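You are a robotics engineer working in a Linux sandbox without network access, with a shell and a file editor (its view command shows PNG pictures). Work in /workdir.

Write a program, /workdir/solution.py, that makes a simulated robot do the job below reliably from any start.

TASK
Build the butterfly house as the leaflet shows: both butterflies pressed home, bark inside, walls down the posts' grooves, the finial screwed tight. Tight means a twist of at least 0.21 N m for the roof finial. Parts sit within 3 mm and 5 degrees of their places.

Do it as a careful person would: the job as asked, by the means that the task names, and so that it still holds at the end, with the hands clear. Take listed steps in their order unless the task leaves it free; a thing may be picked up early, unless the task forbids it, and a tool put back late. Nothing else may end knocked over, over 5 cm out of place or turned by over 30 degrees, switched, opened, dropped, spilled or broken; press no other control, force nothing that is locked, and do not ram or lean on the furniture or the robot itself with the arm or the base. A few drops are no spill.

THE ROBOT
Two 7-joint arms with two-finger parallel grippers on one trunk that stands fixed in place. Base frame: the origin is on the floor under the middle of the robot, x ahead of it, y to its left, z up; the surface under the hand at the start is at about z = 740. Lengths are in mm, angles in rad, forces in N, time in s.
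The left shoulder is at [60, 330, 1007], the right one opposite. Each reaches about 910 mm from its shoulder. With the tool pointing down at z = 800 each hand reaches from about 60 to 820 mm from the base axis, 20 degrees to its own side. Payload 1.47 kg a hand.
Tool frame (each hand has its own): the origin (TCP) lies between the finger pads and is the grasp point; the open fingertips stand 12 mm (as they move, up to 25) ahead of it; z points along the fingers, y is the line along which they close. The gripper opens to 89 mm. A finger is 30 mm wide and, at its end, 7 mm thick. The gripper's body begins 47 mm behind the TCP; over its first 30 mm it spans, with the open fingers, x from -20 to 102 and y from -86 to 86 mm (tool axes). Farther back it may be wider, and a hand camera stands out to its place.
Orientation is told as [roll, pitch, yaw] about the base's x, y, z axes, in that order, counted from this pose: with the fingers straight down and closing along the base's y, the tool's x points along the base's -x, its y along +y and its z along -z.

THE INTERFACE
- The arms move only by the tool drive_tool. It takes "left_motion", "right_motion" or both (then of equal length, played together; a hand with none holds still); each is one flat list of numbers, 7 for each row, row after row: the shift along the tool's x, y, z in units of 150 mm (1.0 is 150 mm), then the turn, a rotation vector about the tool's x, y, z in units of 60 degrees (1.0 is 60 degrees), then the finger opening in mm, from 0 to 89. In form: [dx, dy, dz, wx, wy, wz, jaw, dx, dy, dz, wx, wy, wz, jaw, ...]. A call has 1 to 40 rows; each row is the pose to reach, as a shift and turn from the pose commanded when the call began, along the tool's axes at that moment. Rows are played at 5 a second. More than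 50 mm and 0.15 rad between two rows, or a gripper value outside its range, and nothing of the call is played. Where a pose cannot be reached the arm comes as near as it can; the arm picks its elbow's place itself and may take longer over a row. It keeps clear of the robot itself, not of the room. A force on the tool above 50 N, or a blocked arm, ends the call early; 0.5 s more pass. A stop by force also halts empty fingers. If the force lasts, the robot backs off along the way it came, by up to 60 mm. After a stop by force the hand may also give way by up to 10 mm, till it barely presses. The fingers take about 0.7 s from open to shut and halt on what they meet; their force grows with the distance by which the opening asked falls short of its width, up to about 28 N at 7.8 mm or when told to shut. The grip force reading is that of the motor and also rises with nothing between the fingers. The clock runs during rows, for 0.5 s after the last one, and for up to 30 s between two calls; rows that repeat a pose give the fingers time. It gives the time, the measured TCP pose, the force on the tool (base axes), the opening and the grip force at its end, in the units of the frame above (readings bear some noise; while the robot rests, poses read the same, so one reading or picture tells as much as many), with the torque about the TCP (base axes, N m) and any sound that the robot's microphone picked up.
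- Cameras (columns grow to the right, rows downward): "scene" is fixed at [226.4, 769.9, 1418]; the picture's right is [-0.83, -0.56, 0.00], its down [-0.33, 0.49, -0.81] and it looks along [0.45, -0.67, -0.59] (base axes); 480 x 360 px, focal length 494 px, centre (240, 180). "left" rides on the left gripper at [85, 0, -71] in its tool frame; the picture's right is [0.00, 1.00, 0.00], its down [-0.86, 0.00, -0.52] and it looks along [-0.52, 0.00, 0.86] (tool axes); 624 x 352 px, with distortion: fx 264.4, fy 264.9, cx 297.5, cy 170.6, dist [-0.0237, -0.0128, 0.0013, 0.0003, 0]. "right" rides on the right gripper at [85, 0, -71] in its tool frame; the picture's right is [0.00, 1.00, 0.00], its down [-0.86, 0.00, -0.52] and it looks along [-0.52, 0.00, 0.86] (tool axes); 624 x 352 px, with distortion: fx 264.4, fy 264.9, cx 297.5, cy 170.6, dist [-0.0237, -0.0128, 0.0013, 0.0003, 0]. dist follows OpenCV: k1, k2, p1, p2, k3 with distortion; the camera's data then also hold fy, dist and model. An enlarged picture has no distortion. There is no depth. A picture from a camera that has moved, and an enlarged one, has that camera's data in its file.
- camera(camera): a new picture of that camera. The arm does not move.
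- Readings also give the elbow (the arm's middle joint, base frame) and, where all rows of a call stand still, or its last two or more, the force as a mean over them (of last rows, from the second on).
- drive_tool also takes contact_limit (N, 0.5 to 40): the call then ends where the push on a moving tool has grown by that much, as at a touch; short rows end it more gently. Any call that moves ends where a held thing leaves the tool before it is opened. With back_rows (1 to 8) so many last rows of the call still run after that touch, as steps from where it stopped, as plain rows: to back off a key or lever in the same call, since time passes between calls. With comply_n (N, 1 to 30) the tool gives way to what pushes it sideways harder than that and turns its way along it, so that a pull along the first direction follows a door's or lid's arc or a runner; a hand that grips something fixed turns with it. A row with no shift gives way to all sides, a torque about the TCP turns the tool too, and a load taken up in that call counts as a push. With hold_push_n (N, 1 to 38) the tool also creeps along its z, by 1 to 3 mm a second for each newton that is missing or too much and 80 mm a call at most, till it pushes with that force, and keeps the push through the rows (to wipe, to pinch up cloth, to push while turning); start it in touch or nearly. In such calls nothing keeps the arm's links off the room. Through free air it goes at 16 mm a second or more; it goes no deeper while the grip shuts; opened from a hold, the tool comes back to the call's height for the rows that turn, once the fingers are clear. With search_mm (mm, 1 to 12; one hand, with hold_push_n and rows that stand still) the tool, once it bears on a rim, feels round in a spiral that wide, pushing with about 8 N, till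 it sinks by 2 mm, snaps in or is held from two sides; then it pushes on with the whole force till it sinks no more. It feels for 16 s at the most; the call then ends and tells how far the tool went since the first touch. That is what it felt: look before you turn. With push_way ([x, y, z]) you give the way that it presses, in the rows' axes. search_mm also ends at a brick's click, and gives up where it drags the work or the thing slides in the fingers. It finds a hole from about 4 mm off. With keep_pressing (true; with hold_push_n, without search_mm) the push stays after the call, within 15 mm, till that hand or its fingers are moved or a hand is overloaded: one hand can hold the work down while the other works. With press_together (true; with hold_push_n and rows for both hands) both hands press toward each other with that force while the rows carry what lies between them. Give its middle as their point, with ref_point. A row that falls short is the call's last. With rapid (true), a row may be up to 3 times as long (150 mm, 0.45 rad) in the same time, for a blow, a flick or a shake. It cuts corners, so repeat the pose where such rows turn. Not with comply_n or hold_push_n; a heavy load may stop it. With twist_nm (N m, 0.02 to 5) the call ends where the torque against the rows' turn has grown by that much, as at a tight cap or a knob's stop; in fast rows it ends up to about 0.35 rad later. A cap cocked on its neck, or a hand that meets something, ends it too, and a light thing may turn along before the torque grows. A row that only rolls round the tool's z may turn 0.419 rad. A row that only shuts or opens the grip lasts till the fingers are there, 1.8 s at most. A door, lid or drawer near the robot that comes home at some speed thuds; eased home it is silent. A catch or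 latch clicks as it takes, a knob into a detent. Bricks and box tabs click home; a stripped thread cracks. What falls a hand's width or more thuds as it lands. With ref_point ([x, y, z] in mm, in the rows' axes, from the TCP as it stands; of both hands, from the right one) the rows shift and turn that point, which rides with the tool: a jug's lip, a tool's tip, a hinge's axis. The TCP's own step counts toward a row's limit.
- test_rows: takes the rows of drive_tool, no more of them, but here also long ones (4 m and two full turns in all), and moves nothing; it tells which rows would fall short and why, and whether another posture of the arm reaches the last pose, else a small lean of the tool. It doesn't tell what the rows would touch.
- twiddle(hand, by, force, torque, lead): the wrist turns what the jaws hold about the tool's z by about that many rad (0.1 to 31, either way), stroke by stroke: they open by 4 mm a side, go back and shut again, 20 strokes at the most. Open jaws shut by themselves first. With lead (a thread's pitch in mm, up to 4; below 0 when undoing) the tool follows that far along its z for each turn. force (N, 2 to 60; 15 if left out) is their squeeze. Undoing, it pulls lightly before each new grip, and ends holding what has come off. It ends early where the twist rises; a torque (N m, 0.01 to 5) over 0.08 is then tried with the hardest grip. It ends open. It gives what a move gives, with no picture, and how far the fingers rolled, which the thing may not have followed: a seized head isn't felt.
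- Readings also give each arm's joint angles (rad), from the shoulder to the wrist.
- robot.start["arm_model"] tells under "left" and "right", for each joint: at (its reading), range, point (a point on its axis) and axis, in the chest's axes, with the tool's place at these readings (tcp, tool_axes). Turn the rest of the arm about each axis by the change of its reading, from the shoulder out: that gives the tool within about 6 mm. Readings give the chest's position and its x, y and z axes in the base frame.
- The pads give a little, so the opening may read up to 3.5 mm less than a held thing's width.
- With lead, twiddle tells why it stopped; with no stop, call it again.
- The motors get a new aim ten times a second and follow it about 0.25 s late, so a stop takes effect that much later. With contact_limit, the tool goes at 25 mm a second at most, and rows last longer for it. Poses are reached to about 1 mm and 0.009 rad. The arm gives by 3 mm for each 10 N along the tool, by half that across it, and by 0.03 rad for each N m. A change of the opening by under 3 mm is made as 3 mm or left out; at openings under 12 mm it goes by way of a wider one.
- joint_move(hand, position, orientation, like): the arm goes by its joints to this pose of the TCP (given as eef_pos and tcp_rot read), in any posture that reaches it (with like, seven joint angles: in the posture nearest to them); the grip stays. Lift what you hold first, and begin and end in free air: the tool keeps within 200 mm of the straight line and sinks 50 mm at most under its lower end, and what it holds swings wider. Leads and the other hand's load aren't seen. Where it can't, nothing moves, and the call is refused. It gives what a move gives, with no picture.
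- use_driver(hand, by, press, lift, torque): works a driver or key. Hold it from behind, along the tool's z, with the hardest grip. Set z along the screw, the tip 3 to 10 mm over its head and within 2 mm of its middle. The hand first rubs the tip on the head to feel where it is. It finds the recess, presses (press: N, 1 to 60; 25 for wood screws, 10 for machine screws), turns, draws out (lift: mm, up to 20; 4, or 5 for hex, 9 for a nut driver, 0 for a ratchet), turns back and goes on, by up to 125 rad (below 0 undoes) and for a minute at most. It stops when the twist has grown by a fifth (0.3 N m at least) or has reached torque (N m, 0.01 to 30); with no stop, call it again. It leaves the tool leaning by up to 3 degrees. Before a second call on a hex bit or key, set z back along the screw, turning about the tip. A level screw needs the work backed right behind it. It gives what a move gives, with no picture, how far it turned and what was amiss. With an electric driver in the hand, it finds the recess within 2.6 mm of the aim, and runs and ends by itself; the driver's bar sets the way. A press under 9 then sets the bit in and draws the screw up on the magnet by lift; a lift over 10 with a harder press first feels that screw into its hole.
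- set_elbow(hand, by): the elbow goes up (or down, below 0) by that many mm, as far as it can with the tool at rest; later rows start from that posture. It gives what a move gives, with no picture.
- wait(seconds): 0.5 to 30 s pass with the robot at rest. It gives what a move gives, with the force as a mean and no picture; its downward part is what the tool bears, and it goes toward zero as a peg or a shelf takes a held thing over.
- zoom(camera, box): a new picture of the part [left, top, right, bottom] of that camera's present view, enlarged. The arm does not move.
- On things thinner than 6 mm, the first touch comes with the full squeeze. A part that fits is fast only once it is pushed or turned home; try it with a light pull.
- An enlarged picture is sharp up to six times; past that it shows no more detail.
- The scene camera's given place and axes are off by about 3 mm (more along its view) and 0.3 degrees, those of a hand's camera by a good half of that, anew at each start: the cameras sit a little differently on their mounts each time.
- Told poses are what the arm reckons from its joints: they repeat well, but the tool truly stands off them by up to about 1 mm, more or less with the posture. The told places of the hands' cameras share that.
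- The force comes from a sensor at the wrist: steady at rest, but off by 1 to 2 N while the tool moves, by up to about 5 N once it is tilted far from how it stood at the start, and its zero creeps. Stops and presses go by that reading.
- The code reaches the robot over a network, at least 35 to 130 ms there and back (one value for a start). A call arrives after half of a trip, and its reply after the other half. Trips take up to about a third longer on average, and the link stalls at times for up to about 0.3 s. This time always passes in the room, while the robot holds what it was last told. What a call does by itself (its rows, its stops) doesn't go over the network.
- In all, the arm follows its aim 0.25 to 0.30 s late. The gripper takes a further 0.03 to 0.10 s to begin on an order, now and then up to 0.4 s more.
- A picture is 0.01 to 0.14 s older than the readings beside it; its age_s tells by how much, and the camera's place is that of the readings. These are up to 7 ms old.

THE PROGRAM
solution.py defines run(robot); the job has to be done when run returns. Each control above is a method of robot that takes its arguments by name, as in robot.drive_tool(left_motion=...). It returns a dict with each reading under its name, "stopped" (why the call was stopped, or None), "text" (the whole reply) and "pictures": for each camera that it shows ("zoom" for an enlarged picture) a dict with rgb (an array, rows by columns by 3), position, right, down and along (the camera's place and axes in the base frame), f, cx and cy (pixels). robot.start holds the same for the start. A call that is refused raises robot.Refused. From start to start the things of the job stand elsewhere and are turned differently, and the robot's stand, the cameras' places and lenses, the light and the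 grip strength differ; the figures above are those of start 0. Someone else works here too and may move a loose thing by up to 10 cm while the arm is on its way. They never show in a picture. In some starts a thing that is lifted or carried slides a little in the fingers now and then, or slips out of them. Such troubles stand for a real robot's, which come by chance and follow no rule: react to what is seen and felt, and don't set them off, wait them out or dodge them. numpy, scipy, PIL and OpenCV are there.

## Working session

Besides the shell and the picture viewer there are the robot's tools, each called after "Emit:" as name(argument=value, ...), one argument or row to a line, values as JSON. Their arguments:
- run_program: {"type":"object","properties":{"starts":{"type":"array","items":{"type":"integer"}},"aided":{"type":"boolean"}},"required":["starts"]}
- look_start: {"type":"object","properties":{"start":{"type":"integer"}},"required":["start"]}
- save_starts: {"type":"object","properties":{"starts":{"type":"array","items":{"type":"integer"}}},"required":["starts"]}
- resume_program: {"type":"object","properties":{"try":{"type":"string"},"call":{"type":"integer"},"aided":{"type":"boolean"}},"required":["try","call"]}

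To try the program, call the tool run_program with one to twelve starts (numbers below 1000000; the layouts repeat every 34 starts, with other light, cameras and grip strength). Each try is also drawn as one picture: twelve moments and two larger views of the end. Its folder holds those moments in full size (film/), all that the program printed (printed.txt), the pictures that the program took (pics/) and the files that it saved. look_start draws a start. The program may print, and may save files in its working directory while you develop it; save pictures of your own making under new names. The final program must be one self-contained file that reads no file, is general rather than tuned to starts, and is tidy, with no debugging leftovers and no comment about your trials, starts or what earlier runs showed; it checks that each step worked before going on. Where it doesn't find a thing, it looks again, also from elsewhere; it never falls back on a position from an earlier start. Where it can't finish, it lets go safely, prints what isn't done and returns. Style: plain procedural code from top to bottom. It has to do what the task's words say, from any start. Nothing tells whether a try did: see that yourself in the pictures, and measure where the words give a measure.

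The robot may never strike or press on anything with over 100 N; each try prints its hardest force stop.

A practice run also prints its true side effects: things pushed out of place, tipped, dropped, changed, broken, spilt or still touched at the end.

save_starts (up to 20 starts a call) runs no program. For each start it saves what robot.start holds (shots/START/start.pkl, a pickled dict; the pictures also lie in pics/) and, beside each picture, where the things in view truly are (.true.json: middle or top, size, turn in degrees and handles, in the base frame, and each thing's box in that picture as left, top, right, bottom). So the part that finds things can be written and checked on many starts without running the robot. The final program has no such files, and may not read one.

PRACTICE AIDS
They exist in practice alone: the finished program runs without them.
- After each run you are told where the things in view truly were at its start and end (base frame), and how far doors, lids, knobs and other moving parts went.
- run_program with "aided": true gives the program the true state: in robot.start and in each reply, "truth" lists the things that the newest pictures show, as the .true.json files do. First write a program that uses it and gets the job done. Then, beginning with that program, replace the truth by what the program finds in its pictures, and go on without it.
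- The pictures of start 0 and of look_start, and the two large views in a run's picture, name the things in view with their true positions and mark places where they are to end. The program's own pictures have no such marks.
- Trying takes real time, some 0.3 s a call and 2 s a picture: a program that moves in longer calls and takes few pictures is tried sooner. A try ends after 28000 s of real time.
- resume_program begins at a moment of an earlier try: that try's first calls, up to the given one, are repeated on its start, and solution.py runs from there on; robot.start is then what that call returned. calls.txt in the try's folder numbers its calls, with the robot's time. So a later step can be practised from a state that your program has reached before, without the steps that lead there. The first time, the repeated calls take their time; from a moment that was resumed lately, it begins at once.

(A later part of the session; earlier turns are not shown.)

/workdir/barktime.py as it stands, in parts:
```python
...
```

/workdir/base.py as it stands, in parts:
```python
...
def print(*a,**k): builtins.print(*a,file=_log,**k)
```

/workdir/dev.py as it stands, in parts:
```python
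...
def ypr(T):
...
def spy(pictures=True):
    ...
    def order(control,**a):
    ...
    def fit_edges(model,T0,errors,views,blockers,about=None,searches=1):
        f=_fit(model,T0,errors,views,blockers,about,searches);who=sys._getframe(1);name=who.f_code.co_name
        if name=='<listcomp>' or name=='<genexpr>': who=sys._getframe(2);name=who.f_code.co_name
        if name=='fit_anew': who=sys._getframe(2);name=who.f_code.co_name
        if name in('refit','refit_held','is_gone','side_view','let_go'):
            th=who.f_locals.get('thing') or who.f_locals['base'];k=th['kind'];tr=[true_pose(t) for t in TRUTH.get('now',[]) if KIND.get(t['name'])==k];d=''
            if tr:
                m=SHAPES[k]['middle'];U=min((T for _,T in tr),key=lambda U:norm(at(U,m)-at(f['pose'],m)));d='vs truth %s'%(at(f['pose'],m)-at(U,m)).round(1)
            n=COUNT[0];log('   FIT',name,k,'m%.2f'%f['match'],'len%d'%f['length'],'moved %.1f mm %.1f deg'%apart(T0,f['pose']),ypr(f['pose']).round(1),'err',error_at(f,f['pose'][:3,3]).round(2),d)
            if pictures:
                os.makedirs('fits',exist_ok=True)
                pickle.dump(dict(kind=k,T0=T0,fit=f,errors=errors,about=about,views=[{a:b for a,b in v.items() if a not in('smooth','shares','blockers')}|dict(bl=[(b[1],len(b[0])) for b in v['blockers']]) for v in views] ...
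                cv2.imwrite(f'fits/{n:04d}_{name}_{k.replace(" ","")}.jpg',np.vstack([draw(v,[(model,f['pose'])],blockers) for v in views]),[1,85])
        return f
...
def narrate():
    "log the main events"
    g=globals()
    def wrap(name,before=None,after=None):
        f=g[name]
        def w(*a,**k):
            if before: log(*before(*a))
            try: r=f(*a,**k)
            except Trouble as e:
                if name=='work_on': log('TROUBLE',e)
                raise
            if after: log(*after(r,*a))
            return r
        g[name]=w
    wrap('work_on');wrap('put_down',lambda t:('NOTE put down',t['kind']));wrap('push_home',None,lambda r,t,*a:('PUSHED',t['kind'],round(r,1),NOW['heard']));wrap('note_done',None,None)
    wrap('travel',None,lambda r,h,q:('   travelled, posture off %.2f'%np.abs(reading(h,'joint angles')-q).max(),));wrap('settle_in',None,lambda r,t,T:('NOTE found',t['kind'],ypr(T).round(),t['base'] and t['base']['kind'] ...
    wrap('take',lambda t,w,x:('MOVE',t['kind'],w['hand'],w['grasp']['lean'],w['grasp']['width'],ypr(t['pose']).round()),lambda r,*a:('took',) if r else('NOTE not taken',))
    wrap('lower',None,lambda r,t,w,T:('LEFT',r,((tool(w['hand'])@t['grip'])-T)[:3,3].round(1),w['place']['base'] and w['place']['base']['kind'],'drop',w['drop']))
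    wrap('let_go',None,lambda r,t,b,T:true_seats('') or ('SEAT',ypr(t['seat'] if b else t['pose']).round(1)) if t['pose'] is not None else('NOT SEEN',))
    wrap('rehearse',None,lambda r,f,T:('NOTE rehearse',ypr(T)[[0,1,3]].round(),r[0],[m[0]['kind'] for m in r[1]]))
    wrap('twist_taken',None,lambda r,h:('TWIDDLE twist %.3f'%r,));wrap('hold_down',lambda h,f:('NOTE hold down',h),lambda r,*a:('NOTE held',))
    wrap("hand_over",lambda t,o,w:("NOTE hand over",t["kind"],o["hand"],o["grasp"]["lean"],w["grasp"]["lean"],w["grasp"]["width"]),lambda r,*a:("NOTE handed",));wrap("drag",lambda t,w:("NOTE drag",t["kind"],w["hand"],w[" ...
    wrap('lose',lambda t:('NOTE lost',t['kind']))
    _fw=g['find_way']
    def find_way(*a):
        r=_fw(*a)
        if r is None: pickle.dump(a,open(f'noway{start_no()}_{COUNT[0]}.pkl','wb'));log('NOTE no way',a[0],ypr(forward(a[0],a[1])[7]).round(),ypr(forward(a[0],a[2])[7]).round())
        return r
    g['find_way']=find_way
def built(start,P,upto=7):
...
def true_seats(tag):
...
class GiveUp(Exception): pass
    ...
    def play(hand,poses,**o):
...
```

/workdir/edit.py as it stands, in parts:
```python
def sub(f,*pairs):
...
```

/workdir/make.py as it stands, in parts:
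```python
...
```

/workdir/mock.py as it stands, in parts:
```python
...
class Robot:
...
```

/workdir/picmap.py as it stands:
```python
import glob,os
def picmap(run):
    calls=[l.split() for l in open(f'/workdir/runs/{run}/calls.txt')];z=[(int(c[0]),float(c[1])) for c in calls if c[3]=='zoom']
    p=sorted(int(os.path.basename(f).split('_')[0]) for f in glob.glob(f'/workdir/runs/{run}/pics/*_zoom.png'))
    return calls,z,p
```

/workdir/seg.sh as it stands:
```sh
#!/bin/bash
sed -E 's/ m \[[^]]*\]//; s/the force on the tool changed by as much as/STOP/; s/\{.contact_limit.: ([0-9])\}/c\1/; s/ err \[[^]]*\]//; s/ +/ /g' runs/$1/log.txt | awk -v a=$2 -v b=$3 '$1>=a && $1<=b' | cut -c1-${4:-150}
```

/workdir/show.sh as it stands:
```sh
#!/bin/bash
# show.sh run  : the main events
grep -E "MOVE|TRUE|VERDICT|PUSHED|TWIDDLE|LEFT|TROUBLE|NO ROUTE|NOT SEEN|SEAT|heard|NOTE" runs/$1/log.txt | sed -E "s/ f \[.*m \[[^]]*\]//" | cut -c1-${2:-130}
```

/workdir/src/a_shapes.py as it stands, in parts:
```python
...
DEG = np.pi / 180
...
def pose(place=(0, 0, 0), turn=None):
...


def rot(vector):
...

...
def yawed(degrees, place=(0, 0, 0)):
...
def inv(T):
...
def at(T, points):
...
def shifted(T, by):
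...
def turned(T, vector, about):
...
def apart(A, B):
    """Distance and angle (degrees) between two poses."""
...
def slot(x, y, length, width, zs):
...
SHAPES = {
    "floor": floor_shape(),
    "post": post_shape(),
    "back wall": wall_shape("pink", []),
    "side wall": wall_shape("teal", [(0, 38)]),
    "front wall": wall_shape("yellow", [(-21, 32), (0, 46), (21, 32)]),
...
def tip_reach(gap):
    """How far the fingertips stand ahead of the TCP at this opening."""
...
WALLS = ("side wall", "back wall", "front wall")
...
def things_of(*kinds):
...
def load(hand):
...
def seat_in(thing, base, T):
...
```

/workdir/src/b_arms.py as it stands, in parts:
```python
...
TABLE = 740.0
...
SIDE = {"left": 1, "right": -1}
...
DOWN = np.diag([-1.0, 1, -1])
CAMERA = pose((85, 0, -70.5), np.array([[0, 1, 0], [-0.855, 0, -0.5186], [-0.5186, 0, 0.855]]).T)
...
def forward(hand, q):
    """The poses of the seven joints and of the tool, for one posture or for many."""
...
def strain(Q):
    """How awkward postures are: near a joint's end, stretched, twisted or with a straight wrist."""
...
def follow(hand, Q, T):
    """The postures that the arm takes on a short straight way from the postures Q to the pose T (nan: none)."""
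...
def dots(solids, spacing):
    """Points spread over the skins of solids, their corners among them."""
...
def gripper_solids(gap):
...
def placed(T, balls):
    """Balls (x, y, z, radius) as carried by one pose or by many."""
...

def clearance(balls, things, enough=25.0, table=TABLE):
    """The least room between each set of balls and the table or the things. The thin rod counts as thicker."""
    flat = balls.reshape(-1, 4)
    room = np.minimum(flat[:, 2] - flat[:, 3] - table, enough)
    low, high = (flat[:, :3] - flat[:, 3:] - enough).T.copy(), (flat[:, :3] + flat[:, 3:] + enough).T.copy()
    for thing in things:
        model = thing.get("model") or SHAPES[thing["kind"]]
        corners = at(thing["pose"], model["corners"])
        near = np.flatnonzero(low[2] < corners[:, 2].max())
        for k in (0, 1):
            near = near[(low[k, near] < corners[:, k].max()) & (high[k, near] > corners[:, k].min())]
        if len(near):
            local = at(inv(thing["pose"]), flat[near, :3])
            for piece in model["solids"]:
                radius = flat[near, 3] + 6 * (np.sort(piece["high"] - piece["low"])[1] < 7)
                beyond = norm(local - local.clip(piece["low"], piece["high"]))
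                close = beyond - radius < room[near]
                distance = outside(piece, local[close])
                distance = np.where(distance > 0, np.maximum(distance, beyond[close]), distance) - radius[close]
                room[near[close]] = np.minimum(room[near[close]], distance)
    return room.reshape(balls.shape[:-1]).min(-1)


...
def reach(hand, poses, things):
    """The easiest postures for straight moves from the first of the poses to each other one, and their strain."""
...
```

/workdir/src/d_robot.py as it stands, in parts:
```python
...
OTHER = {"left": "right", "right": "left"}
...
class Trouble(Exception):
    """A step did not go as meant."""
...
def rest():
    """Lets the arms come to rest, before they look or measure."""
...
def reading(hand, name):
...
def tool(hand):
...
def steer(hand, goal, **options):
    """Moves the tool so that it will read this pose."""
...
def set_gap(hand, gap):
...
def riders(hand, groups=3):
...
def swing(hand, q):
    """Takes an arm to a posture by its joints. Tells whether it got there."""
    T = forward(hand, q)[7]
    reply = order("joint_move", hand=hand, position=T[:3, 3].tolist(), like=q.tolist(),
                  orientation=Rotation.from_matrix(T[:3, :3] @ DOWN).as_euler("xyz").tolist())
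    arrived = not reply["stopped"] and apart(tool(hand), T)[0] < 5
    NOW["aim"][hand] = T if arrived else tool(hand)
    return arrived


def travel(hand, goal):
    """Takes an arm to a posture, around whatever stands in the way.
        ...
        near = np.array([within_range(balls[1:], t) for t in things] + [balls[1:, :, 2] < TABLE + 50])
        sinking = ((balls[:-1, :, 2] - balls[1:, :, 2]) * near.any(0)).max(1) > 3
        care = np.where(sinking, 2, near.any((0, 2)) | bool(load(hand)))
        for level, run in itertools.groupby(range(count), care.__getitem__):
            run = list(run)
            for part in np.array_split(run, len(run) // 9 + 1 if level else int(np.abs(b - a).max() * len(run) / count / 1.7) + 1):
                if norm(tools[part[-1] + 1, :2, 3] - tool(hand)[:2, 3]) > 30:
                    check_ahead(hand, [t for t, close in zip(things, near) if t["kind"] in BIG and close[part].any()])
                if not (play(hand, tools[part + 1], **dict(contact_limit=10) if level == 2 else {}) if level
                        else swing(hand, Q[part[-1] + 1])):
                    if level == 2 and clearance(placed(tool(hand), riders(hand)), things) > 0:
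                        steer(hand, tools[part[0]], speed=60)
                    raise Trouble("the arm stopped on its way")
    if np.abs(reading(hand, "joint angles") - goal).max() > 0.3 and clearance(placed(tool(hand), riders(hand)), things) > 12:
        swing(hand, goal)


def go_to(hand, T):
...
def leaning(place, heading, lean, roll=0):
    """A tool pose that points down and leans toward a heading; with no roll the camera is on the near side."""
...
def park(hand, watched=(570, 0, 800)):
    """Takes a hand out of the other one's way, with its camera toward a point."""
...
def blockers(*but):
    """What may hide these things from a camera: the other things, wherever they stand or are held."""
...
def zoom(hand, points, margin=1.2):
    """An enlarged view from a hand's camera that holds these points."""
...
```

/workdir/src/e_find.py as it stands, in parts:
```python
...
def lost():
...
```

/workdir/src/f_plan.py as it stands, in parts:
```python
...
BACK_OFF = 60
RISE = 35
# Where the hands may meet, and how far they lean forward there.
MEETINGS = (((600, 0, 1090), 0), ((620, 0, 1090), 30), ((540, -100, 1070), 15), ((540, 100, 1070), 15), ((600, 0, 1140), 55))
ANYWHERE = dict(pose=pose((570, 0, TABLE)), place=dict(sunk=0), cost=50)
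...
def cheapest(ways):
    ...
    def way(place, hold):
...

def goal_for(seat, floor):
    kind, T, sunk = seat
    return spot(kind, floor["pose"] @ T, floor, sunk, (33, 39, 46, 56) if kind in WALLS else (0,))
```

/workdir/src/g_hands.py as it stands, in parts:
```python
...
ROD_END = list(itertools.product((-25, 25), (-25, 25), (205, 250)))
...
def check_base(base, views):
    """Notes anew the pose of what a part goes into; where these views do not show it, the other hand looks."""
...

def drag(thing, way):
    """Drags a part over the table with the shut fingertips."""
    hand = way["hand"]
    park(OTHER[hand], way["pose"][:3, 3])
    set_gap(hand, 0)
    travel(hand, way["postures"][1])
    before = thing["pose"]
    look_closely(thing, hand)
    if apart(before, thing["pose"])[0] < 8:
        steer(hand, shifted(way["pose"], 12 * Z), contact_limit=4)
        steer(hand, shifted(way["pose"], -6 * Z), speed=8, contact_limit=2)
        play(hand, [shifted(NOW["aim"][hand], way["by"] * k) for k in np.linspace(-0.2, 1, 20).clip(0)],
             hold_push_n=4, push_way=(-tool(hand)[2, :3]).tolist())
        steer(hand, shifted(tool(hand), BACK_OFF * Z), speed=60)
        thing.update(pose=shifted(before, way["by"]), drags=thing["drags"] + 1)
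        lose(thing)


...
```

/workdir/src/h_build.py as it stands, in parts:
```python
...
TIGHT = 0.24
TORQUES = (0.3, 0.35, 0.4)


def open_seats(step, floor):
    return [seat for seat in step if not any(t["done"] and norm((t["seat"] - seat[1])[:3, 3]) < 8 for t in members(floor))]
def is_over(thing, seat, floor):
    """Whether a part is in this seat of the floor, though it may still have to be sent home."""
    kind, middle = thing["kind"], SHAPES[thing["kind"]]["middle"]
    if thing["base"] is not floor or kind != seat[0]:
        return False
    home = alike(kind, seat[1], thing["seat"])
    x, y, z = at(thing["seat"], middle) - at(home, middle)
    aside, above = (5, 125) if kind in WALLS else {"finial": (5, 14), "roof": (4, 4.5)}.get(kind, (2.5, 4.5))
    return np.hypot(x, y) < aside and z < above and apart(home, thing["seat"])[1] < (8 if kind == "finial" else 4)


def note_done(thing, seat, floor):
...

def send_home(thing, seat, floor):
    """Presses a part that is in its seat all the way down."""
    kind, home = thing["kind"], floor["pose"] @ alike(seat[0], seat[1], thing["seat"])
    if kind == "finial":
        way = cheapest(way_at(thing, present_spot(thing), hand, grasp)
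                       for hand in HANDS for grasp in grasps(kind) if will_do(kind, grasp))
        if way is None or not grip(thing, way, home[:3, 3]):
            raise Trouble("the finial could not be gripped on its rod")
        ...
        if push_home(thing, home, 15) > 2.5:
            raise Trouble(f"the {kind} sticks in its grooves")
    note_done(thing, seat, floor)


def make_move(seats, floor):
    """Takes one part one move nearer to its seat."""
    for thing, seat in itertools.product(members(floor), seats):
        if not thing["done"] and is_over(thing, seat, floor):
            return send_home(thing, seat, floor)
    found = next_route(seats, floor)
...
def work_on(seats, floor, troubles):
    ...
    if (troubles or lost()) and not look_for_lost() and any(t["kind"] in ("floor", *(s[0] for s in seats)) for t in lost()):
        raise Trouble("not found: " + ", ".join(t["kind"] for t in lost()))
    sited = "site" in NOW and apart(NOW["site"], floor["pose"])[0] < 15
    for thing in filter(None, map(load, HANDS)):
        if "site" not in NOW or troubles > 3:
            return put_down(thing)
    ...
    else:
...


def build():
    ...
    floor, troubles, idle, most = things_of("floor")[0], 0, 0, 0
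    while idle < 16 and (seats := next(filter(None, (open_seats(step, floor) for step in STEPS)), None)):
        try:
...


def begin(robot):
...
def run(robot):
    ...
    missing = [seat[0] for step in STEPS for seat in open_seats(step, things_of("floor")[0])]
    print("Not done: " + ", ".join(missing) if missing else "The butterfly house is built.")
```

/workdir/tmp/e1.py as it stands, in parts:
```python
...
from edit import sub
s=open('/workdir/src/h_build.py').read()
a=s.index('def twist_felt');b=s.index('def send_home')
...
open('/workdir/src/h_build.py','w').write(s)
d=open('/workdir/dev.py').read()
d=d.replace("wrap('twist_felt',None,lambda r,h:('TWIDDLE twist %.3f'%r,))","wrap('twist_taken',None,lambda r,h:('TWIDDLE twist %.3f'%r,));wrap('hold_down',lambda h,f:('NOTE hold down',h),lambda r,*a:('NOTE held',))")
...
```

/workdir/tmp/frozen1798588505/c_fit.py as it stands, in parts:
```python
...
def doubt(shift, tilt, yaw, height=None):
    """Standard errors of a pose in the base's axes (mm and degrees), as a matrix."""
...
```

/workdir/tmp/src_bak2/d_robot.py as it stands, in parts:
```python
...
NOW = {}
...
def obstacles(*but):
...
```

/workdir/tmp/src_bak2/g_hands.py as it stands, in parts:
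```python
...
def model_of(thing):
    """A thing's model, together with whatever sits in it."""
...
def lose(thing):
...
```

```bash
cd /workdir; python - <<'E'
from edit import sub
sub('d_robot.py',
'''    """Takes an arm to a posture by its joints. Tells whether it got there."""
    T = forward(hand, q)[7]
    reply = order("joint_move", hand=hand, position=T[:3, 3].tolist(), like=q.tolist(),
                  orientation=Rotation.from_matrix(T[:3, :3] @ DOWN).as_euler("xyz").tolist())
    arrived = not reply["stopped"] and apart(tool(hand), T)[0] < 5
    NOW["aim"][hand] = T if arrived else tool(hand)
    return arrived
''','''    """Takes an arm to a posture by its joints, if that way is free and the arm finds it. Tells whether it went."""
    tools = forward(hand, np.linspace(reading(hand, "joint angles"), q, 25))[7]
    if clearance(placed(tools, riders(hand)), obstacles()).min() < 8:
        return False
    try:
        reply = order("joint_move", hand=hand, position=tools[-1, :3, 3].tolist(), like=q.tolist(),
                      orientation=Rotation.from_matrix(tools[-1, :3, :3] @ DOWN).as_euler("xyz").tolist())
    except Trouble:
        return False
    if reply["stopped"] or apart(tool(hand), tools[-1])[0] > 5:
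        NOW["aim"][hand] = tool(hand)
        raise Trouble("the arm stopped on its way")
    NOW["aim"][hand] = tools[-1]
    return True


def take_posture(hand, goal):
    """Brings an arm into another posture for the same pose; in short steps, so that the tool hardly moves."""
    start = reading(hand, "joint angles")
    steps = int(np.abs(goal - start).max() / 0.3)
    for q in follow(hand, np.linspace(start, goal, steps + 2)[1:], forward(hand, goal)[7]) if steps else ():
        if not (np.isfinite(strain(q)) and swing(hand, q)):
            break
''',
'''                if not (play(hand, tools[part + 1], **dict(contact_limit=10) if level == 2 else {}) if level
                        else swing(hand, Q[part[-1] + 1])):
''','''                if not (level == 0 and swing(hand, Q[part[-1] + 1])
                        or play(hand, tools[part + 1], **dict(contact_limit=10) if level == 2 else {})):
''',
'''    if np.abs(reading(hand, "joint angles") - goal).max() > 0.3 and clearance(placed(tool(hand), riders(hand)), things) > 12:
        swing(hand, goal)
''','''    take_posture(hand, goal)
''')
sub('f_plan.py',
'''def goal_for(seat, floor):''','''def way_to_right(thing, home):
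    """How one fingertip of an open hand can draw the top of a leaning strip of bark back over its slot."""
    others, top = obstacles(thing), SHAPES["bark"]["corners"][:, 2].max()
    by, skin = at(home, top * Z) - at(thing["pose"], top * Z), dots(gripper_solids(89), 4)
    for tilts in ([np.eye(3)], [rot(rot(Z * heading * DEG) @ X * 9 * DEG) for heading in range(0, 360, 45)]):
        poses = np.array([pose(at(thing["pose"], (along, 0, top)), tilt @ (home @ yawed(yaw))[:3, :3] @ DOWN)
                          @ pose((0, side * 47.8, -tip_reach(89))) for tilt in tilts for yaw in range(0, 360, 15)
                          for along in (-24, -20, -15, 0, 15, 20, 24) for side in (-1, 1)])
        rooms = np.full(len(poses), 9.0)
        for share, height in itertools.product((0, 1), range(0, 100, 20)):
            balls = placed(poses[rooms > 1.5], np.c_[skin, 0 * skin[:, 0]]) + np.r_[share * by + height * Z, 0]
            rooms[rooms > 1.5] = np.minimum(rooms[rooms > 1.5], clearance(balls, others, 9.0, rod=0))
        ways = []
        for k, hand in itertools.product(np.argsort(-rooms)[:min(40, (rooms > 1.5).sum())], HANDS):
            if arm := reach(hand, [poses[k], shifted(poses[k], OVER_ROD * Z), shifted(poses[k], by)], others):
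                ways.append(dict(hand=hand, pose=poses[k], by=by, postures=arm[0], cost=arm[1] + 12 / rooms[k]))
        if ways:
            return cheapest(ways)
    return None


def goal_for(seat, floor):''',
'''RISE = 35
''','''RISE = 35
OVER_ROD = 135
''')
sub('b_arms.py',
'''def clearance(balls, things, enough=25.0, table=TABLE):''','''def clearance(balls, things, enough=25.0, table=TABLE, rod=6):''',
'''flat[near, 3] + 6 * (np.sort''','''flat[near, 3] + rod * (np.sort''')
sub('g_hands.py',
'''def drag(thing, way):''','''def stroke(hand, T, by, height):
    """Sets a fingertip down on a part, draws it along under a light push and lifts it off."""
    steer(hand, shifted(T, height * Z), speed=60)
    rest()
    if steer(hand, shifted(T, 8 * Z), contact_limit=4):
        steer(hand, shifted(T, -6 * Z), speed=8, contact_limit=2)
        play(hand, [shifted(NOW["aim"][hand], by * k) for k in np.linspace(-0.2, 1, 20).clip(0)],
             hold_push_n=4, push_way=(-tool(hand)[2, :3]).tolist())
    steer(hand, shifted(tool(hand), (T[2, 3] + height - tool(hand)[2, 3]) * Z), speed=60)


def drag(thing, way):''',
'''        steer(hand, shifted(way["pose"], 12 * Z), contact_limit=4)
        steer(hand, shifted(way["pose"], -6 * Z), speed=8, contact_limit=2)
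        play(hand, [shifted(NOW["aim"][hand], way["by"] * k) for k in np.linspace(-0.2, 1, 20).clip(0)],
             hold_push_n=4, push_way=(-tool(hand)[2, :3]).tolist())
        steer(hand, shifted(tool(hand), BACK_OFF * Z), speed=60)
        thing.update(pose=shifted(before, way["by"]), drags=thing["drags"] + 1)
        lose(thing)
''','''        stroke(hand, way["pose"], way["by"], BACK_OFF)
        thing.update(pose=shifted(before, way["by"]), drags=thing["drags"] + 1)
        lose(thing)


def leans(thing, seat):
    """Looks down into the house at a strip of bark, which a jolt can leave leaning in its slot. Tells whether it does."""
    floor = thing["base"]
    stands = [(hand, leaning(at(floor["pose"], 360 * Z), SIDE[hand] * heading, 28, 180) @ pose((-35, 0, -20)))
              for hand in HANDS for heading in (0, -30)]
    ways = [dict(hand=hand, pose=T, cost=arm[1] + apart(tool(hand), T)[0] / 500)
            for hand, T in stands if (arm := reach(hand, [T], obstacles()))]
    if not ways:
        raise Trouble("no hand can look into the house")
    hand, T = cheapest(ways)["hand"], cheapest(ways)["pose"]
    park(OTHER[hand], floor["pose"][:3, 3])
    if apart(tool(hand), T)[0] > 10:
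        go_to(hand, T)
    views = [zoom(hand, at(floor["pose"], list(itertools.product((-half, half), (-half, half), (20, 170))))) for half in (65, 30)]
    check_base(floor, views)
    fits = [fit_edges(SHAPES["bark"], floor["pose"] @ seat @ turned(np.eye(4), lean * DEG * X, 6 * Z), doubt(0.6, 0.7, 0.7),
                      views, blockers(thing)) for lean in (0, 6, -6)]
    best = max(fits, key=lambda fit: fit["match"] + 0.06 * (fit is fits[0]))
    seat_in(thing, floor, best["pose"])
    return best is not fits[0] and best["match"] > 0.45


def set_upright(thing, way):
    """Draws the top of a leaning strip of bark back over its slot."""
    hand, floor = way["hand"], thing["base"]
    touch = inv(floor["pose"]) @ way["pose"]
    park(OTHER[hand], floor["pose"][:3, 3])
    set_gap(hand, 89)
    travel(hand, way["postures"][1])
    check_base(floor, [zoom(hand, at(floor["pose"], corners), 1.2) for corners in (model_of(floor)["corners"], ROD_END)])
    stroke(hand, floor["pose"] @ touch, way["by"], OVER_ROD)
    thing["drags"] += 1
''')
sub('h_build.py',
'''    aside, above = (5, 125) if kind in WALLS else {"finial": (5, 14), "roof": (4, 4.5)}.get(kind, (2.5, 4.5))
    return np.hypot(x, y) < aside and z < above and apart(home, thing["seat"])[1] < (8 if kind == "finial" else 4)
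''','''    aside, above, angle = LEEWAY.get(kind, (2.5, 4.5, 4))
    return np.hypot(x, y) < aside and z < above and apart(home, thing["seat"])[1] < angle
''',
'''TORQUES = (0.3, 0.35, 0.4)
''','''TORQUES = (0.3, 0.35, 0.4)
# How far aside, above and askew a part may be in its seat before it is sent home.
LEEWAY = {**dict.fromkeys(WALLS, (5, 125, 4)), "finial": (5, 14, 8), "roof": (4, 4.5, 4), "bark": (9, 4.5, 10)}
''',
'''            raise Trouble(f"the {kind} sticks in its grooves")
    note_done(thing, seat, floor)
''','''            raise Trouble(f"the {kind} sticks in its grooves")
    elif kind == "bark":
        thing["leans"] = leans(thing, seat[1])
        if thing["leans"] and thing["drags"] < 6 and (way := way_to_right(thing, floor["pose"] @ seat[1])):
            return set_upright(thing, way)
    note_done(thing, seat, floor)
    if kind == "front wall":
        doubt_bark()
''',
'''def send_home(thing, seat, floor):''','''def doubt_bark():
    """Has the bark looked at once more, before the roof hides it."""
    for thing in things_of("bark"):
        thing["done"] = False


def send_home(thing, seat, floor):''',
'''        raise Trouble("not found: " + ", ".join(t["kind"] for t in lost()))
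''','''        raise Trouble("not found: " + ", ".join(t["kind"] for t in lost()))
    if troubles and seats[0][0] == "roof" and not (things_of("roof")[0]["held"] or things_of("roof")[0]["base"]):
        return doubt_bark()
''',
'''    while idle < 16 and''','''    while idle < 24 and''',
'''    print("Not done: "''','''    missing += ["bark upright" for thing in things_of("bark") if thing.get("leans")]
    print("Not done: "''')
E
python - <<'E'
s=open('/workdir/dev.py').read()
s=s.replace("""wrap("drag",""","""wrap("leans",None,lambda r,t,s:true_seats('bark') or ("NOTE leans",r,ypr(t["seat"]).round(1)));wrap("set_upright",lambda t,w:("NOTE right",w["hand"],w["by"].round(1),round(w["cost"],1)));wrap("drag",""")
s=s.replace("'side_view','let_go'):","'side_view','let_go','leans'):")
open('/workdir/dev.py','w').write(s)
E
cat > t31.py <<'E'
import time
from dev import *
import mock
begin(mock.Robot(0))
for x,y,yaw in ((540,30,90),(610,25,94),(560,-110,90),(570,130,-90),(520,0,-60),(535,34,122),(600,0,180)):
    fl=built(0,yawed(yaw,(x,y,740)),5);F=fl['pose']
    for t in NOW['things']:
        if t['base'] is not fl and t is not fl and t['kind']!='leaflet': t['pose']=None
    o=[]
    for b in things_of('bark'):
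        home=b['pose'].copy()
        for lean in (6,-6):
            b['pose']=home@turned(np.eye(4),lean*DEG*X,6*Z);t0=time.time();w=way_to_right(b,home);o.append(w and (w['hand'][0],round(float(w['cost']),1),round(time.time()-t0)))
        b['pose']=home
    st=[(hand[0],heading,round(float(a[1]),1),np.round(at(T,CAMERA[:3,3])-F[:3,3]).tolist()) for hand in HANDS for heading in (0,-30) for T in [leaning(at(F, 360 * Z), SIDE[hand] * heading, 28, 180) @ pose((-35, 0, -20))] if (a:=reach(hand,[T],obstacles()))]
    print(x,y,yaw,o,st)
E
OMP_NUM_THREADS=1 python t31.py
```

```text
540 30 90 [('l', 4.9, 1), ('r', 3.7, 0), ('l', 3.7, 0), ('l', 4.9, 1)] [('l', 0, 0.1, [2.0, 0.0, 463.0]), ('l', -30, 0.0, [1.0, -1.0, 463.0]), ('r', 0, 0.3, [2.0, 0.0, 463.0]), ('r', -30, 0.1, [1.0, 1.0, 463.0])]
610 25 94 [('l', 4.9, 1), ('r', 3.7, 0), ('l', 3.7, 0), ('l', 4.9, 1)] [('l', 0, 0.1, [2.0, 0.0, 463.0]), ('l', -30, 0.1, [1.0, -1.0, 463.0]), ('r', 0, 0.1, [2.0, 0.0, 463.0]), ('r', -30, 0.1, [1.0, 1.0, 463.0])]
560 -110 90 [('r', 4.9, 1), ('r', 3.7, 0), ('r', 3.7, 0), ('r', 4.9, 1)] [('l', 0, 0.2, [2.0, 0.0, 463.0]), ('l', -30, 0.1, [1.0, -1.0, 463.0]), ('r', 0, 0.0, [2.0, 0.0, 463.0]), ('r', -30, 0.0, [1.0, 1.0, 463.0])]
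570 130 -90 [('l', 4.9, 1), ('l', 3.7, 0), ('l', 3.7, 0), ('l', 4.9, 1)] [('l', 0, 0.0, [2.0, 0.0, 463.0]), ('l', -30, 0.0, [1.0, -1.0, 463.0]), ('r', 0, 0.2, [2.0, 0.0, 463.0]), ('r', -30, 0.1, [1.0, 1.0, 463.0])]
520 0 -60 [('l', 4.9, 1), ('l', 3.7, 1), ('r', 3.7, 1), ('l', 4.9, 1)] [('l', 0, 0.1, [2.0, 0.0, 463.0]), ('l', -30, 0.1, [1.0, -1.0, 463.0]), ('r', 0, 0.1, [2.0, 0.0, 463.0]), ('r', -30, 0.1, [1.0, 1.0, 463.0])]
535 34 122 [('l', 4.9, 1), ('r', 3.7, 1), ('l', 3.7, 1), ('l', 4.9, 1)] [('l', 0, 0.1, [2.0, 0.0, 463.0]), ('l', -30, 0.0, [1.0, -1.0, 463.0]), ('r', 0, 0.2, [2.0, 0.0, 463.0]), ('r', -30, 0.1, [1.0, 1.0, 463.0])]
600 0 180 [('r', 4.9, 1), ('l', 3.8, 5), ('r', 3.7, 1), ('r', 4.9, 1)] [('l', 0, 0.1, [2.0, 0.0, 463.0]), ('l', -30, 0.3, [1.0, -1.0, 463.0]), ('r', 0, 0.1, [2.0, 0.0, 463.0]), ('r', -30, 0.3, [1.0, 1.0, 463.0])]
```

```bash
cd /workdir; python - <<'E'
from edit import sub
sub('g_hands.py',
'''    floor = thing["base"]
    stands = [(hand, leaning(at(floor["pose"], 360 * Z), SIDE[hand] * heading, 28, 180) @ pose((-35, 0, -20)))
              for hand in HANDS for heading in (0, -30)]
    ways = [dict(hand=hand, pose=T, cost=arm[1] + apart(tool(hand), T)[0] / 500)
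            for hand, T in stands if (arm := reach(hand, [T], obstacles()))]
    if not ways:
        raise Trouble("no hand can look into the house")
    hand, T = cheapest(ways)["hand"], cheapest(ways)["pose"]
    park(OTHER[hand], floor["pose"][:3, 3])
''','''    floor = thing["base"]
    hand = min(HANDS, key=lambda hand: apart(tool(hand), floor["pose"])[0])
    T = leaning(at(floor["pose"], 360 * Z), -30 * SIDE[hand], 28, 180) @ pose((-35, 0, -20))
    park(OTHER[hand], floor["pose"][:3, 3])
''')
E
python - <<'E'
from picmap import *
import json,numpy as np,itertools
calls,z,p=picmap('028_start36');s=[]
for k,g in itertools.groupby(calls[1085:1215],lambda c:c[3]):
    g=list(g);s.append(f'{g[0][0]}:{float(g[0][1]):.0f}{k[0]}'+(f'x{len(g)}' if len(g)>1 else ''))
print(' '.join(s))
m=dict(zip(p,z));last=None
for n in p:
    if 1085<m[n][0]<1215:
        e=np.round(json.load(open(f'runs/028_start36/pics/{n}_zoom.json'))['position'],-1).astype(int).tolist()
        if e!=last: print(m[n][0],e,end='; ')
        last=e
E
```

```text
1086:1326z 1087:1331d 1088:1332w 1089:1332z 1090:1333dx2 1092:1336w 1093:1336zx3 1096:1339d 1097:1340w 1098:1343dx3 1101:1347w 1102:1347z 1103:1350d 1104:1350w 1105:1351z 1106:1353d 1107:1354w 1108:1354z 1109:1356dx2 1111:1359j 1112:1360w 1113:1360zx2 1115:1361d 1116:1362w 1117:1365dx4 1121:1373jx2 1123:1376dx2 1125:1378j 1126:1380w 1127:1380zx2 1129:1382d 1130:1383w 1131:1386dx4 1135:1392j 1136:1395dx4 1140:1403w 1141:1403zx4 1145:1406d 1146:1407w 1147:1408zx4 1151:1410d 1152:1412w 1153:1412d 1154:1413w 1155:1414d 1156:1415w 1157:1418dx3 1160:1425w 1161:1426dx2 1163:1429w 1164:1429zx2 1166:1431d 1167:1432w 1168:1432z 1169:1437d 1170:1438w 1171:1438z 1172:1443d 1173:1444j 1174:1446w 1175:1446z 1176:1447d 1177:1448w 1178:1451dx4 1182:1457w 1183:1457z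 1184:1459d 1185:1460w 1186:1460zx2 1188:1463d 1189:1464w 1190:1465zx3 1193:1467d 1194:1468w 1195:1468zx3 1198:1471d 1199:1472w 1200:1474dx3 1203:1480w 1204:1481dx2 1206:1484w 1207:1484zx2 1209:1487d 1210:1488jx2 1212:1490w 1213:1490zx2 1215:1497d
1086 [360, 590, 1130]; 1093 [570, 100, 960]; 1102 [360, 590, 1130]; 1113 [600, 180, 1140]; 1114 [600, 0, 1220]; 1127 [600, 140, 1050]; 1128 [600, -180, 1150]; 1141 [690, -80, 1150]; 1144 [390, 600, 1140]; 1147 [690, -80, 1130]; 1150 [390, 600, 1140]; 1164 [690, -80, 1060]; 1165 [690, -70, 1060]; 1168 [390, 600, 1140]; 1175 [740, -250, 950]; 1183 [390, 600, 1140]; 1186 [650, -220, 1160]; 1190 [650, -80, 1160]; 1192 [390, 600, 1140]; 1195 [650, -80, 1140]; 1197 [390, 600, 1140]; 1207 [650, -80, 1110]; 1213 [390, 600, 1140]; 
```

```bash
cd /workdir; python make.py dev "b=D.begin;D.begin=lambda r:(b(r),D.built(36,D.yawed(89,(560,-78,740)),5),D.look_for_lost(),D.doubt_bark())"; cat solution.py
```

```text
import sys,os; sys.path.insert(0,'/workdir'); os.environ['SRC']='/workdir/tmp/frozen1798606129'
import dev as D
def run(robot):
    if 'left' not in robot.start.get('pictures',{}): robot.start['pictures']=D.pickle.load(open('/workdir/shots/%d/start.pkl'%(D.start_no()%34),'rb'))['pictures']
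    D.spy();D.narrate();b=D.begin;D.begin=lambda r:(b(r),D.built(36,D.yawed(89,(560,-78,740)),5),D.look_for_lost(),D.doubt_bark());D.run(robot);D.verdict();D.log('NOTE end',[t['kind'] for t in D.NOW['things'] if not t['done']][5:])
```

Emit:
resume_program(
  try="028_start36",
  call=1165,
  aided=true,
)

```text
start 36: the program ran to its end; ended at 1843 s after 225 calls; force stops 0; side effects: none; picture: runs/029_start36/film.png
truly, at the start (base frame, mm): butterfly house floor middle [738.0, -106.0, 862.0], turned 177.0 degrees; grooved corner post middle [556.0, 257.0, 829.0], turned 85.0 degrees; grooved corner post middle [551.0, 207.0, 829.0], turned 85.0 degrees; grooved corner post middle [547.0, 157.0, 829.0], turned 175.0 degrees; grooved corner post middle [542.0, 107.0, 829.0], turned 175.0 degrees; plain back wall middle [819.0, 198.0, 821.0], turned -92.0 degrees; one-slot side wall middle [719.0, 202.0, 821.0], turned -92.0 degrees; one-slot side wall middle [815.0, 94.0, 821.0], turned -92.0 degrees; three-slot front wall middle [715.0, 98.0, 821.0], turned -92.0 degrees; bark strip middle [470.0, -274.0, 810.0], turned -87.0 degrees; bark strip middle [473.0, -324.0, 810.0], turned -87.0 degrees; butterfly house roof middle [734.0, -333.0, 774.0], turned -93.0 degrees; copper nectar cup middle [462.0, -105.0, 754.0], turned -57.0 degrees; roof finial middle [596.0, -526.0, 754.0], turned -16.0 degrees; orange stem butterfly middle [620.0, -417.0, 752.0], turned -110.0 degrees; blue stem butterfly middle [600.0, -197.0, 752.0], turned -16.0 degrees
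truly, at the end (base frame, mm): butterfly house floor middle [594.0, -79.0, 862.0], turned 90.0 degrees; grooved corner post middle [516.0, -124.0, 830.0], turned 0.0 degrees; grooved corner post middle [516.0, -34.0, 829.0], turned -91.0 degrees; grooved corner post middle [606.0, -34.0, 829.0], turned 180.0 degrees; grooved corner post middle [606.0, -125.0, 829.0], turned 90.0 degrees; plain back wall middle [516.0, -78.0, 835.0], turned -90.0 degrees; one-slot side wall middle [562.0, -124.0, 835.0], turned 0.0 degrees; one-slot side wall middle [562.0, -34.0, 835.0], turned 180.0 degrees; bark strip middle [561.0, -60.0, 810.0], turned -90.0 degrees; bark strip middle [561.0, -98.0, 810.0], turned -90.0 degrees; butterfly house roof middle [561.0, -79.0, 937.0], turned 179.0 degrees; copper nectar cup middle [659.0, -79.0, 762.0], turned -74.0 degrees; roof finial middle [561.0, -79.0, 992.0], turned 98.0 degrees; orange stem butterfly middle [667.0, -132.0, 779.0], turned 89.0 degrees; blue stem butterfly middle [667.0, -28.0, 779.0], turned 90.0 degrees; bark rack middle [474.0, -362.0, 750.0], turned -87.0 degrees
The butterfly house is built.
```

```bash
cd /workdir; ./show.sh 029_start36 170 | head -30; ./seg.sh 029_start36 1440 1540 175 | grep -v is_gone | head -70
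```

```text
1435.0 NOTE lost finial
1435.0 NOTE found finial [ 589. -543.  756.  151.   -0.   94.] None vs truth 2.2 mm 1.9 deg
1452.5 TRUE bark [('bark', [-7.0, 0.0, -0.5], 7), ('bark', [-6.0, -1.0, 0.5], 5)]
1452.5 NOTE leans True [-18.2  -0.2   8.1  90.1   0.1  -6.5]
1452.5 NOTE right right [-0.  13.3  0.7] 3.7
1478.0 TRUE bark [('bark', [-6.0, -1.0, 0.5], 5)]
1478.0 NOTE leans False [-18.8  -0.1   8.   90.    0.1  -0. ]
1478.0 TRUE bark [('bark', [-6.0, -1.0, 0.5], 5)]
1478.0 NOTE leans True [19.5 -0.2  8.  90.   0.1 -5.4]
1478.0 NOTE right right [-0.1 11.3  0.6] 4.5
1505.8 NOTE leans False [18.8 -0.2  8.  89.8  0.1  0.8]
1505.8 MOVE roof right 0 32 [ 734. -333.  740.  -93.    0.    0.]
1550.4 LEFT True [ 0.5 -0.8  0.2] floor drop 0
1554.0 SEAT [  -0.1   -0.   163.  -180.    -0.1   -0.1]
1554.0 MOVE finial right 45 28.6 [ 589. -543.  756.  151.   -0.   94.]
1612.6 LEFT True [ 0.5 -0.   1.2] None drop 0
1616.3 SEAT [ 596.2 -251.   741.8   29.4   -0.4   -0.4]
1616.3 MOVE finial right 0 28.6 [ 596. -251.  742.   29.   -0.   -0.]
1660.0 LEFT True [-0.3  0.5  4.7] floor drop 0
1700.9 NOTE hold down left
1715.1 NOTE held
1831.3 TWIDDLE twist 0.290
1836.4 SEAT [  0.   0. 233. -60.   0.   0.]
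1842.5 VERDICT seen 15 of 15; off: []
1842.5 NOTE end []
1450.0 #45 joint l at [ 420. 490.5 1129.4] gap 88.8 f [0.0, -0.5, 1.5] 
1450.0 travelled, posture off 0.03
1451.5 #46 joint r at [ 525.4 -97.9 1101.1] gap 88.8 f [0.5, 0.8, 1.4] 
1451.5 travelled, posture off 0.02
1452.5 #47 wait {'seconds': 0.5} r at [ 525.6 -98.2 1101.2] gap 88.8 f [0.5, 0.9, 1.4] 
1452.5 FIT refit floor m0.67 len12844 moved 1.4 mm 1.2 deg [559.5 -77.1 740.9 90.2 0. 0.1] vs truth [-0.3 0. 0.9]
1452.5 FIT refit floor m0.67 len12934 moved 1.4 mm 1.2 deg [559.5 -77.1 740.9 90.2 0. 0.1] vs truth [-0.3 0.1 0.9]
1452.5 FIT leans bark m0.28 len948 moved 0.3 mm 0.8 deg [ 559.9 -96.1 748.9 -179.6 0.7 0.1] vs truth [-0.9 7. 1.4]
1452.5 FIT leans bark m0.29 len951 moved 0.2 mm 0.4 deg [ 559.7 -96.7 748.9 -179.8 0.1 5.7] vs truth [-0.4 12.5 1.1]
1452.5 FIT leans bark m0.82 len1044 moved 0.3 mm 0.5 deg [ 559.7 -95.3 749. -179.8 0. -6.5] vs truth [-0.2 0.7 1.1]
1452.5 TRUE bark [('bark', [-7.0, 0.0, -0.5], 7), ('bark', [-6.0, -1.0, 0.5], 5)]
1452.5 NOTE leans True [-18.2 -0.2 8.1 90.1 0.1 -6.5]
1452.5 NOTE right right [-0. 13.3 0.7] 3.7
1454.7 #50 drive r at [ 525.6 -98.2 1101.2] gap 88.8 f [0.5, 0.9, 1.5] 
1456.2 #51 joint r at [ 545.4 -157.3 1020. ] gap 88.8 f [0.3, -0.3, 1.0] 
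1456.2 travelled, posture off 0.02
1457.3 #52 wait {'seconds': 0.5} r at [ 545.4 -157.2 1019.8] gap 88.8 f [0.2, -0.1, 1.0] 
1457.3 FIT refit floor m0.75 len8388 moved 2.2 mm 0.1 deg [560.1 -75.9 741.8 90.2 -0.1 -0. ] vs truth [0. 1.1 1.8]
1457.3 FIT refit floor m0.76 len8555 moved 2.3 mm 0.1 deg [560.3 -76.1 741.9 90.2 -0. -0.1] vs truth [0.1 1. 1.9]
1458.7 #55 drive r at [ 545.6 -156.3 1019.8] gap 88.8 f [0.3, -0.1, 1.0] 
1459.8 #56 wait {'seconds': 0.5} r at [ 545.4 -156.2 1020.5] gap 88.8 f [0.3, -0.2, 0.9] 
1465.6 #57 drive c4 r at [ 545.4 -156.1 893.1] gap 88.8 f [0.5, -0.2, 1.1] 
1467.7 #58 drive c2 r at [ 545.7 -155.7 885.3] gap 88.8 f [0.2, -0.3, 1.8] STOP 
1472.4 #59 drive {'hold_push_n': 4} r at [ 545.4 -142.6 885. ] gap 88.8 f [0.8, -0.2, 3.7] 
1475.4 #60 drive r at [ 544.8 -142.6 1019.5] gap 88.8 f [0.2, -0.3, 1.0] 
1476.9 #61 joint r at [ 525. -96.5 1102.9] gap 88.8 f [0.4, 0.8, 1.4] 
1476.9 travelled, posture off 0.07
1478.0 #62 wait {'seconds': 0.5} r at [ 525.3 -96.6 1102.8] gap 88.8 f [0.4, 0.7, 1.3] 
1478.0 FIT refit floor m0.68 len12545 moved 1.5 mm 0.1 deg [559.8 -76.9 741.1 90.2 0. 0.1] vs truth [0. 0.3 1. ]
1478.0 FIT refit floor m0.68 len12534 moved 1.4 mm 0.1 deg [559.8 -76.9 741.1 90.2 0. 0.1] vs truth [0. 0.3 1. ]
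1478.0 FIT leans bark m0.80 len939 moved 0.2 mm 0.1 deg [ 560. -95.7 749.1 -179.8 -0. 0. ] vs truth [0.1 0.4 1.6]
1478.0 FIT leans bark m0.29 len921 moved 0.2 mm 0.2 deg [ 560.1 -96.4 749.1 -179.8 0.1 5.9] vs truth [-0. 6. 1.3]
1478.0 FIT leans bark m0.26 len1047 moved 0.2 mm 0.3 deg [ 559.8 -95.4 749.1 -179.7 -0.1 -5.7] vs truth [-0. -5.7 1.3]
1478.0 TRUE bark [('bark', [-6.0, -1.0, 0.5], 5)]
1478.0 NOTE leans False [-18.8 -0.1 8. 90. 0.1 -0. ]
1478.0 FIT refit floor m0.71 len12758 moved 1.2 mm 0.1 deg [559.8 -77. 741.2 90.2 0. 0.1] vs truth [-0. 0.2 1.2]
1478.0 FIT refit floor m0.71 len12758 moved 1.2 mm 0.1 deg [559.8 -77. 741.2 90.2 0.1 0.1] vs truth [-0. 0.2 1.1]
1478.0 FIT leans bark m0.29 len942 moved 0.4 mm 0.7 deg [ 559.8 -57.6 749.2 -179.8 -0.2 -0.6] vs truth [-1. 5.7 0.7]
1478.0 FIT leans bark m0.25 len1065 moved 0.5 mm 0.6 deg [ 560.1 -58.9 749.4 -179.6 0. 6.6] vs truth [-0.9 12.3 0.5]
1478.0 FIT leans bark m0.80 len900 moved 0.2 mm 0.6 deg [ 560. -57.4 749.2 -179.8 -0. -5.4] vs truth [-1. 0.7 0.4]
1478.0 TRUE bark [('bark', [-6.0, -1.0, 0.5], 5)]
1478.0 NOTE leans True [19.5 -0.2 8. 90. 0.1 -5.4]
1478.0 NOTE right right [-0.1 11.3 0.6] 4.5
1481.1 #67 drive r at [ 525.2 -96.6 1102.9] gap 88.8 f [0.4, 0.7, 1.4] 
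1483.2 #68 joint r at [ 630.8 -81. 1019.6] gap 88.8 f [0.2, -0.4, 1.3] 
1483.2 travelled, posture off 0.02
1484.3 #69 wait {'seconds': 0.5} r at [ 630.7 -81. 1019.9] gap 88.8 f [0.4, -0.3, 1.1] 
1484.3 FIT refit floor m0.83 len8626 moved 2.2 mm 0.2 deg [560.6 -77.6 741.9 90.2 0. 0.1] vs truth [ 0.9 -0.4 1.8]
1485.7 #72 drive r at [ 631.4 -82.3 1020.6] gap 88.8 f [0.3, -0.4, 1.1] 
1486.8 #73 wait {'seconds': 0.5} r at [ 631.3 -82.4 1021. ] gap 88.8 f [0.3, -0.5, 1.1] 
1492.5 #74 drive c4 r at [631.1 -81.6 893.4] gap 88.8 f [0.3, -0.5, 1.1] 
1495.0 #75 drive c2 r at [631.1 -81.7 879.4] gap 88.8 f [0.5, -0.3, 1.2] 
1499.7 #76 drive {'hold_push_n': 4} r at [631.3 -70.8 877.4] gap 88.8 f [0.9, -0.6, 4.0] 
1502.7 #77 drive r at [ 630. -70.4 1019.1] gap 88.8 f [0.5, -0.4, 1.0] 
1504.7 #78 joint r at [ 526.6 -97.7 1103.4] gap 88.8 f [0.4, 0.9, 1.3] 
1504.7 travelled, posture off 0.02
1505.8 #79 wait {'seconds': 0.5} r at [ 526.9 -97.4 1103.3] gap 88.8 f [0.6, 0.7, 1.4] 
1505.8 FIT refit floor m0.70 len12626 moved 1.2 mm 0.1 deg [560.1 -77. 740.9 90.2 0. 0.1] vs truth [0.2 0.2 0.8]
1505.8 FIT refit floor m0.70 len12661 moved 1.2 mm 0.1 deg [560. -77. 740.9 90.2 0. 0.1] vs truth [0.2 0.2 0.9]
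1505.8 FIT leans bark m0.88 len963 moved 0.2 mm 0.8 deg [560.2 -58.1 748.8 180. -0. 0.8] vs truth [-0.8 -0.2 0.3]
1505.8 FIT leans bark m0.45 len1041 moved 0.4 mm 1.0 deg [ 559.7 -58.5 748.7 -179.9 -0.3 5.1] vs truth [-1. 4.1 -0. ]
1505.8 FIT leans bark m0.30 len900 moved 0.2 mm 0.3 deg [ 559.9 -57.2 748.9 -179.9 -0.2 -6.3] vs truth [-0.9 -7. 0.1]
1505.8 NOTE leans False [18.8 -0.2 8. 89.8 0.1 0.8]
1505.8 MOVE roof right 0 32 [ 734. -333. 740. -93. 0. 0.]
1507.9 #82 joint l at [ 419.8 489.7 1129.4] gap 88.8 f [-0.3, -0.8, 2.2] 
1507.9 travelled, posture off 0.02
1509.1 #83 drive r at [ 526.9 -97.3 1103.3] gap 45.5 f [0.5, 0.5, 1.4] 
1512.3 #84 joint r at [ 733.5 -332.4 874.9] gap 45.5 f [0.6, -0.5, 1.0] 
1512.3 travelled, posture off 0.02
1513.4 #85 wait {'seconds': 0.5} r at [ 733.6 -332.5 874.9] gap 45.5 f [0.5, -0.5, 1.0] 
```

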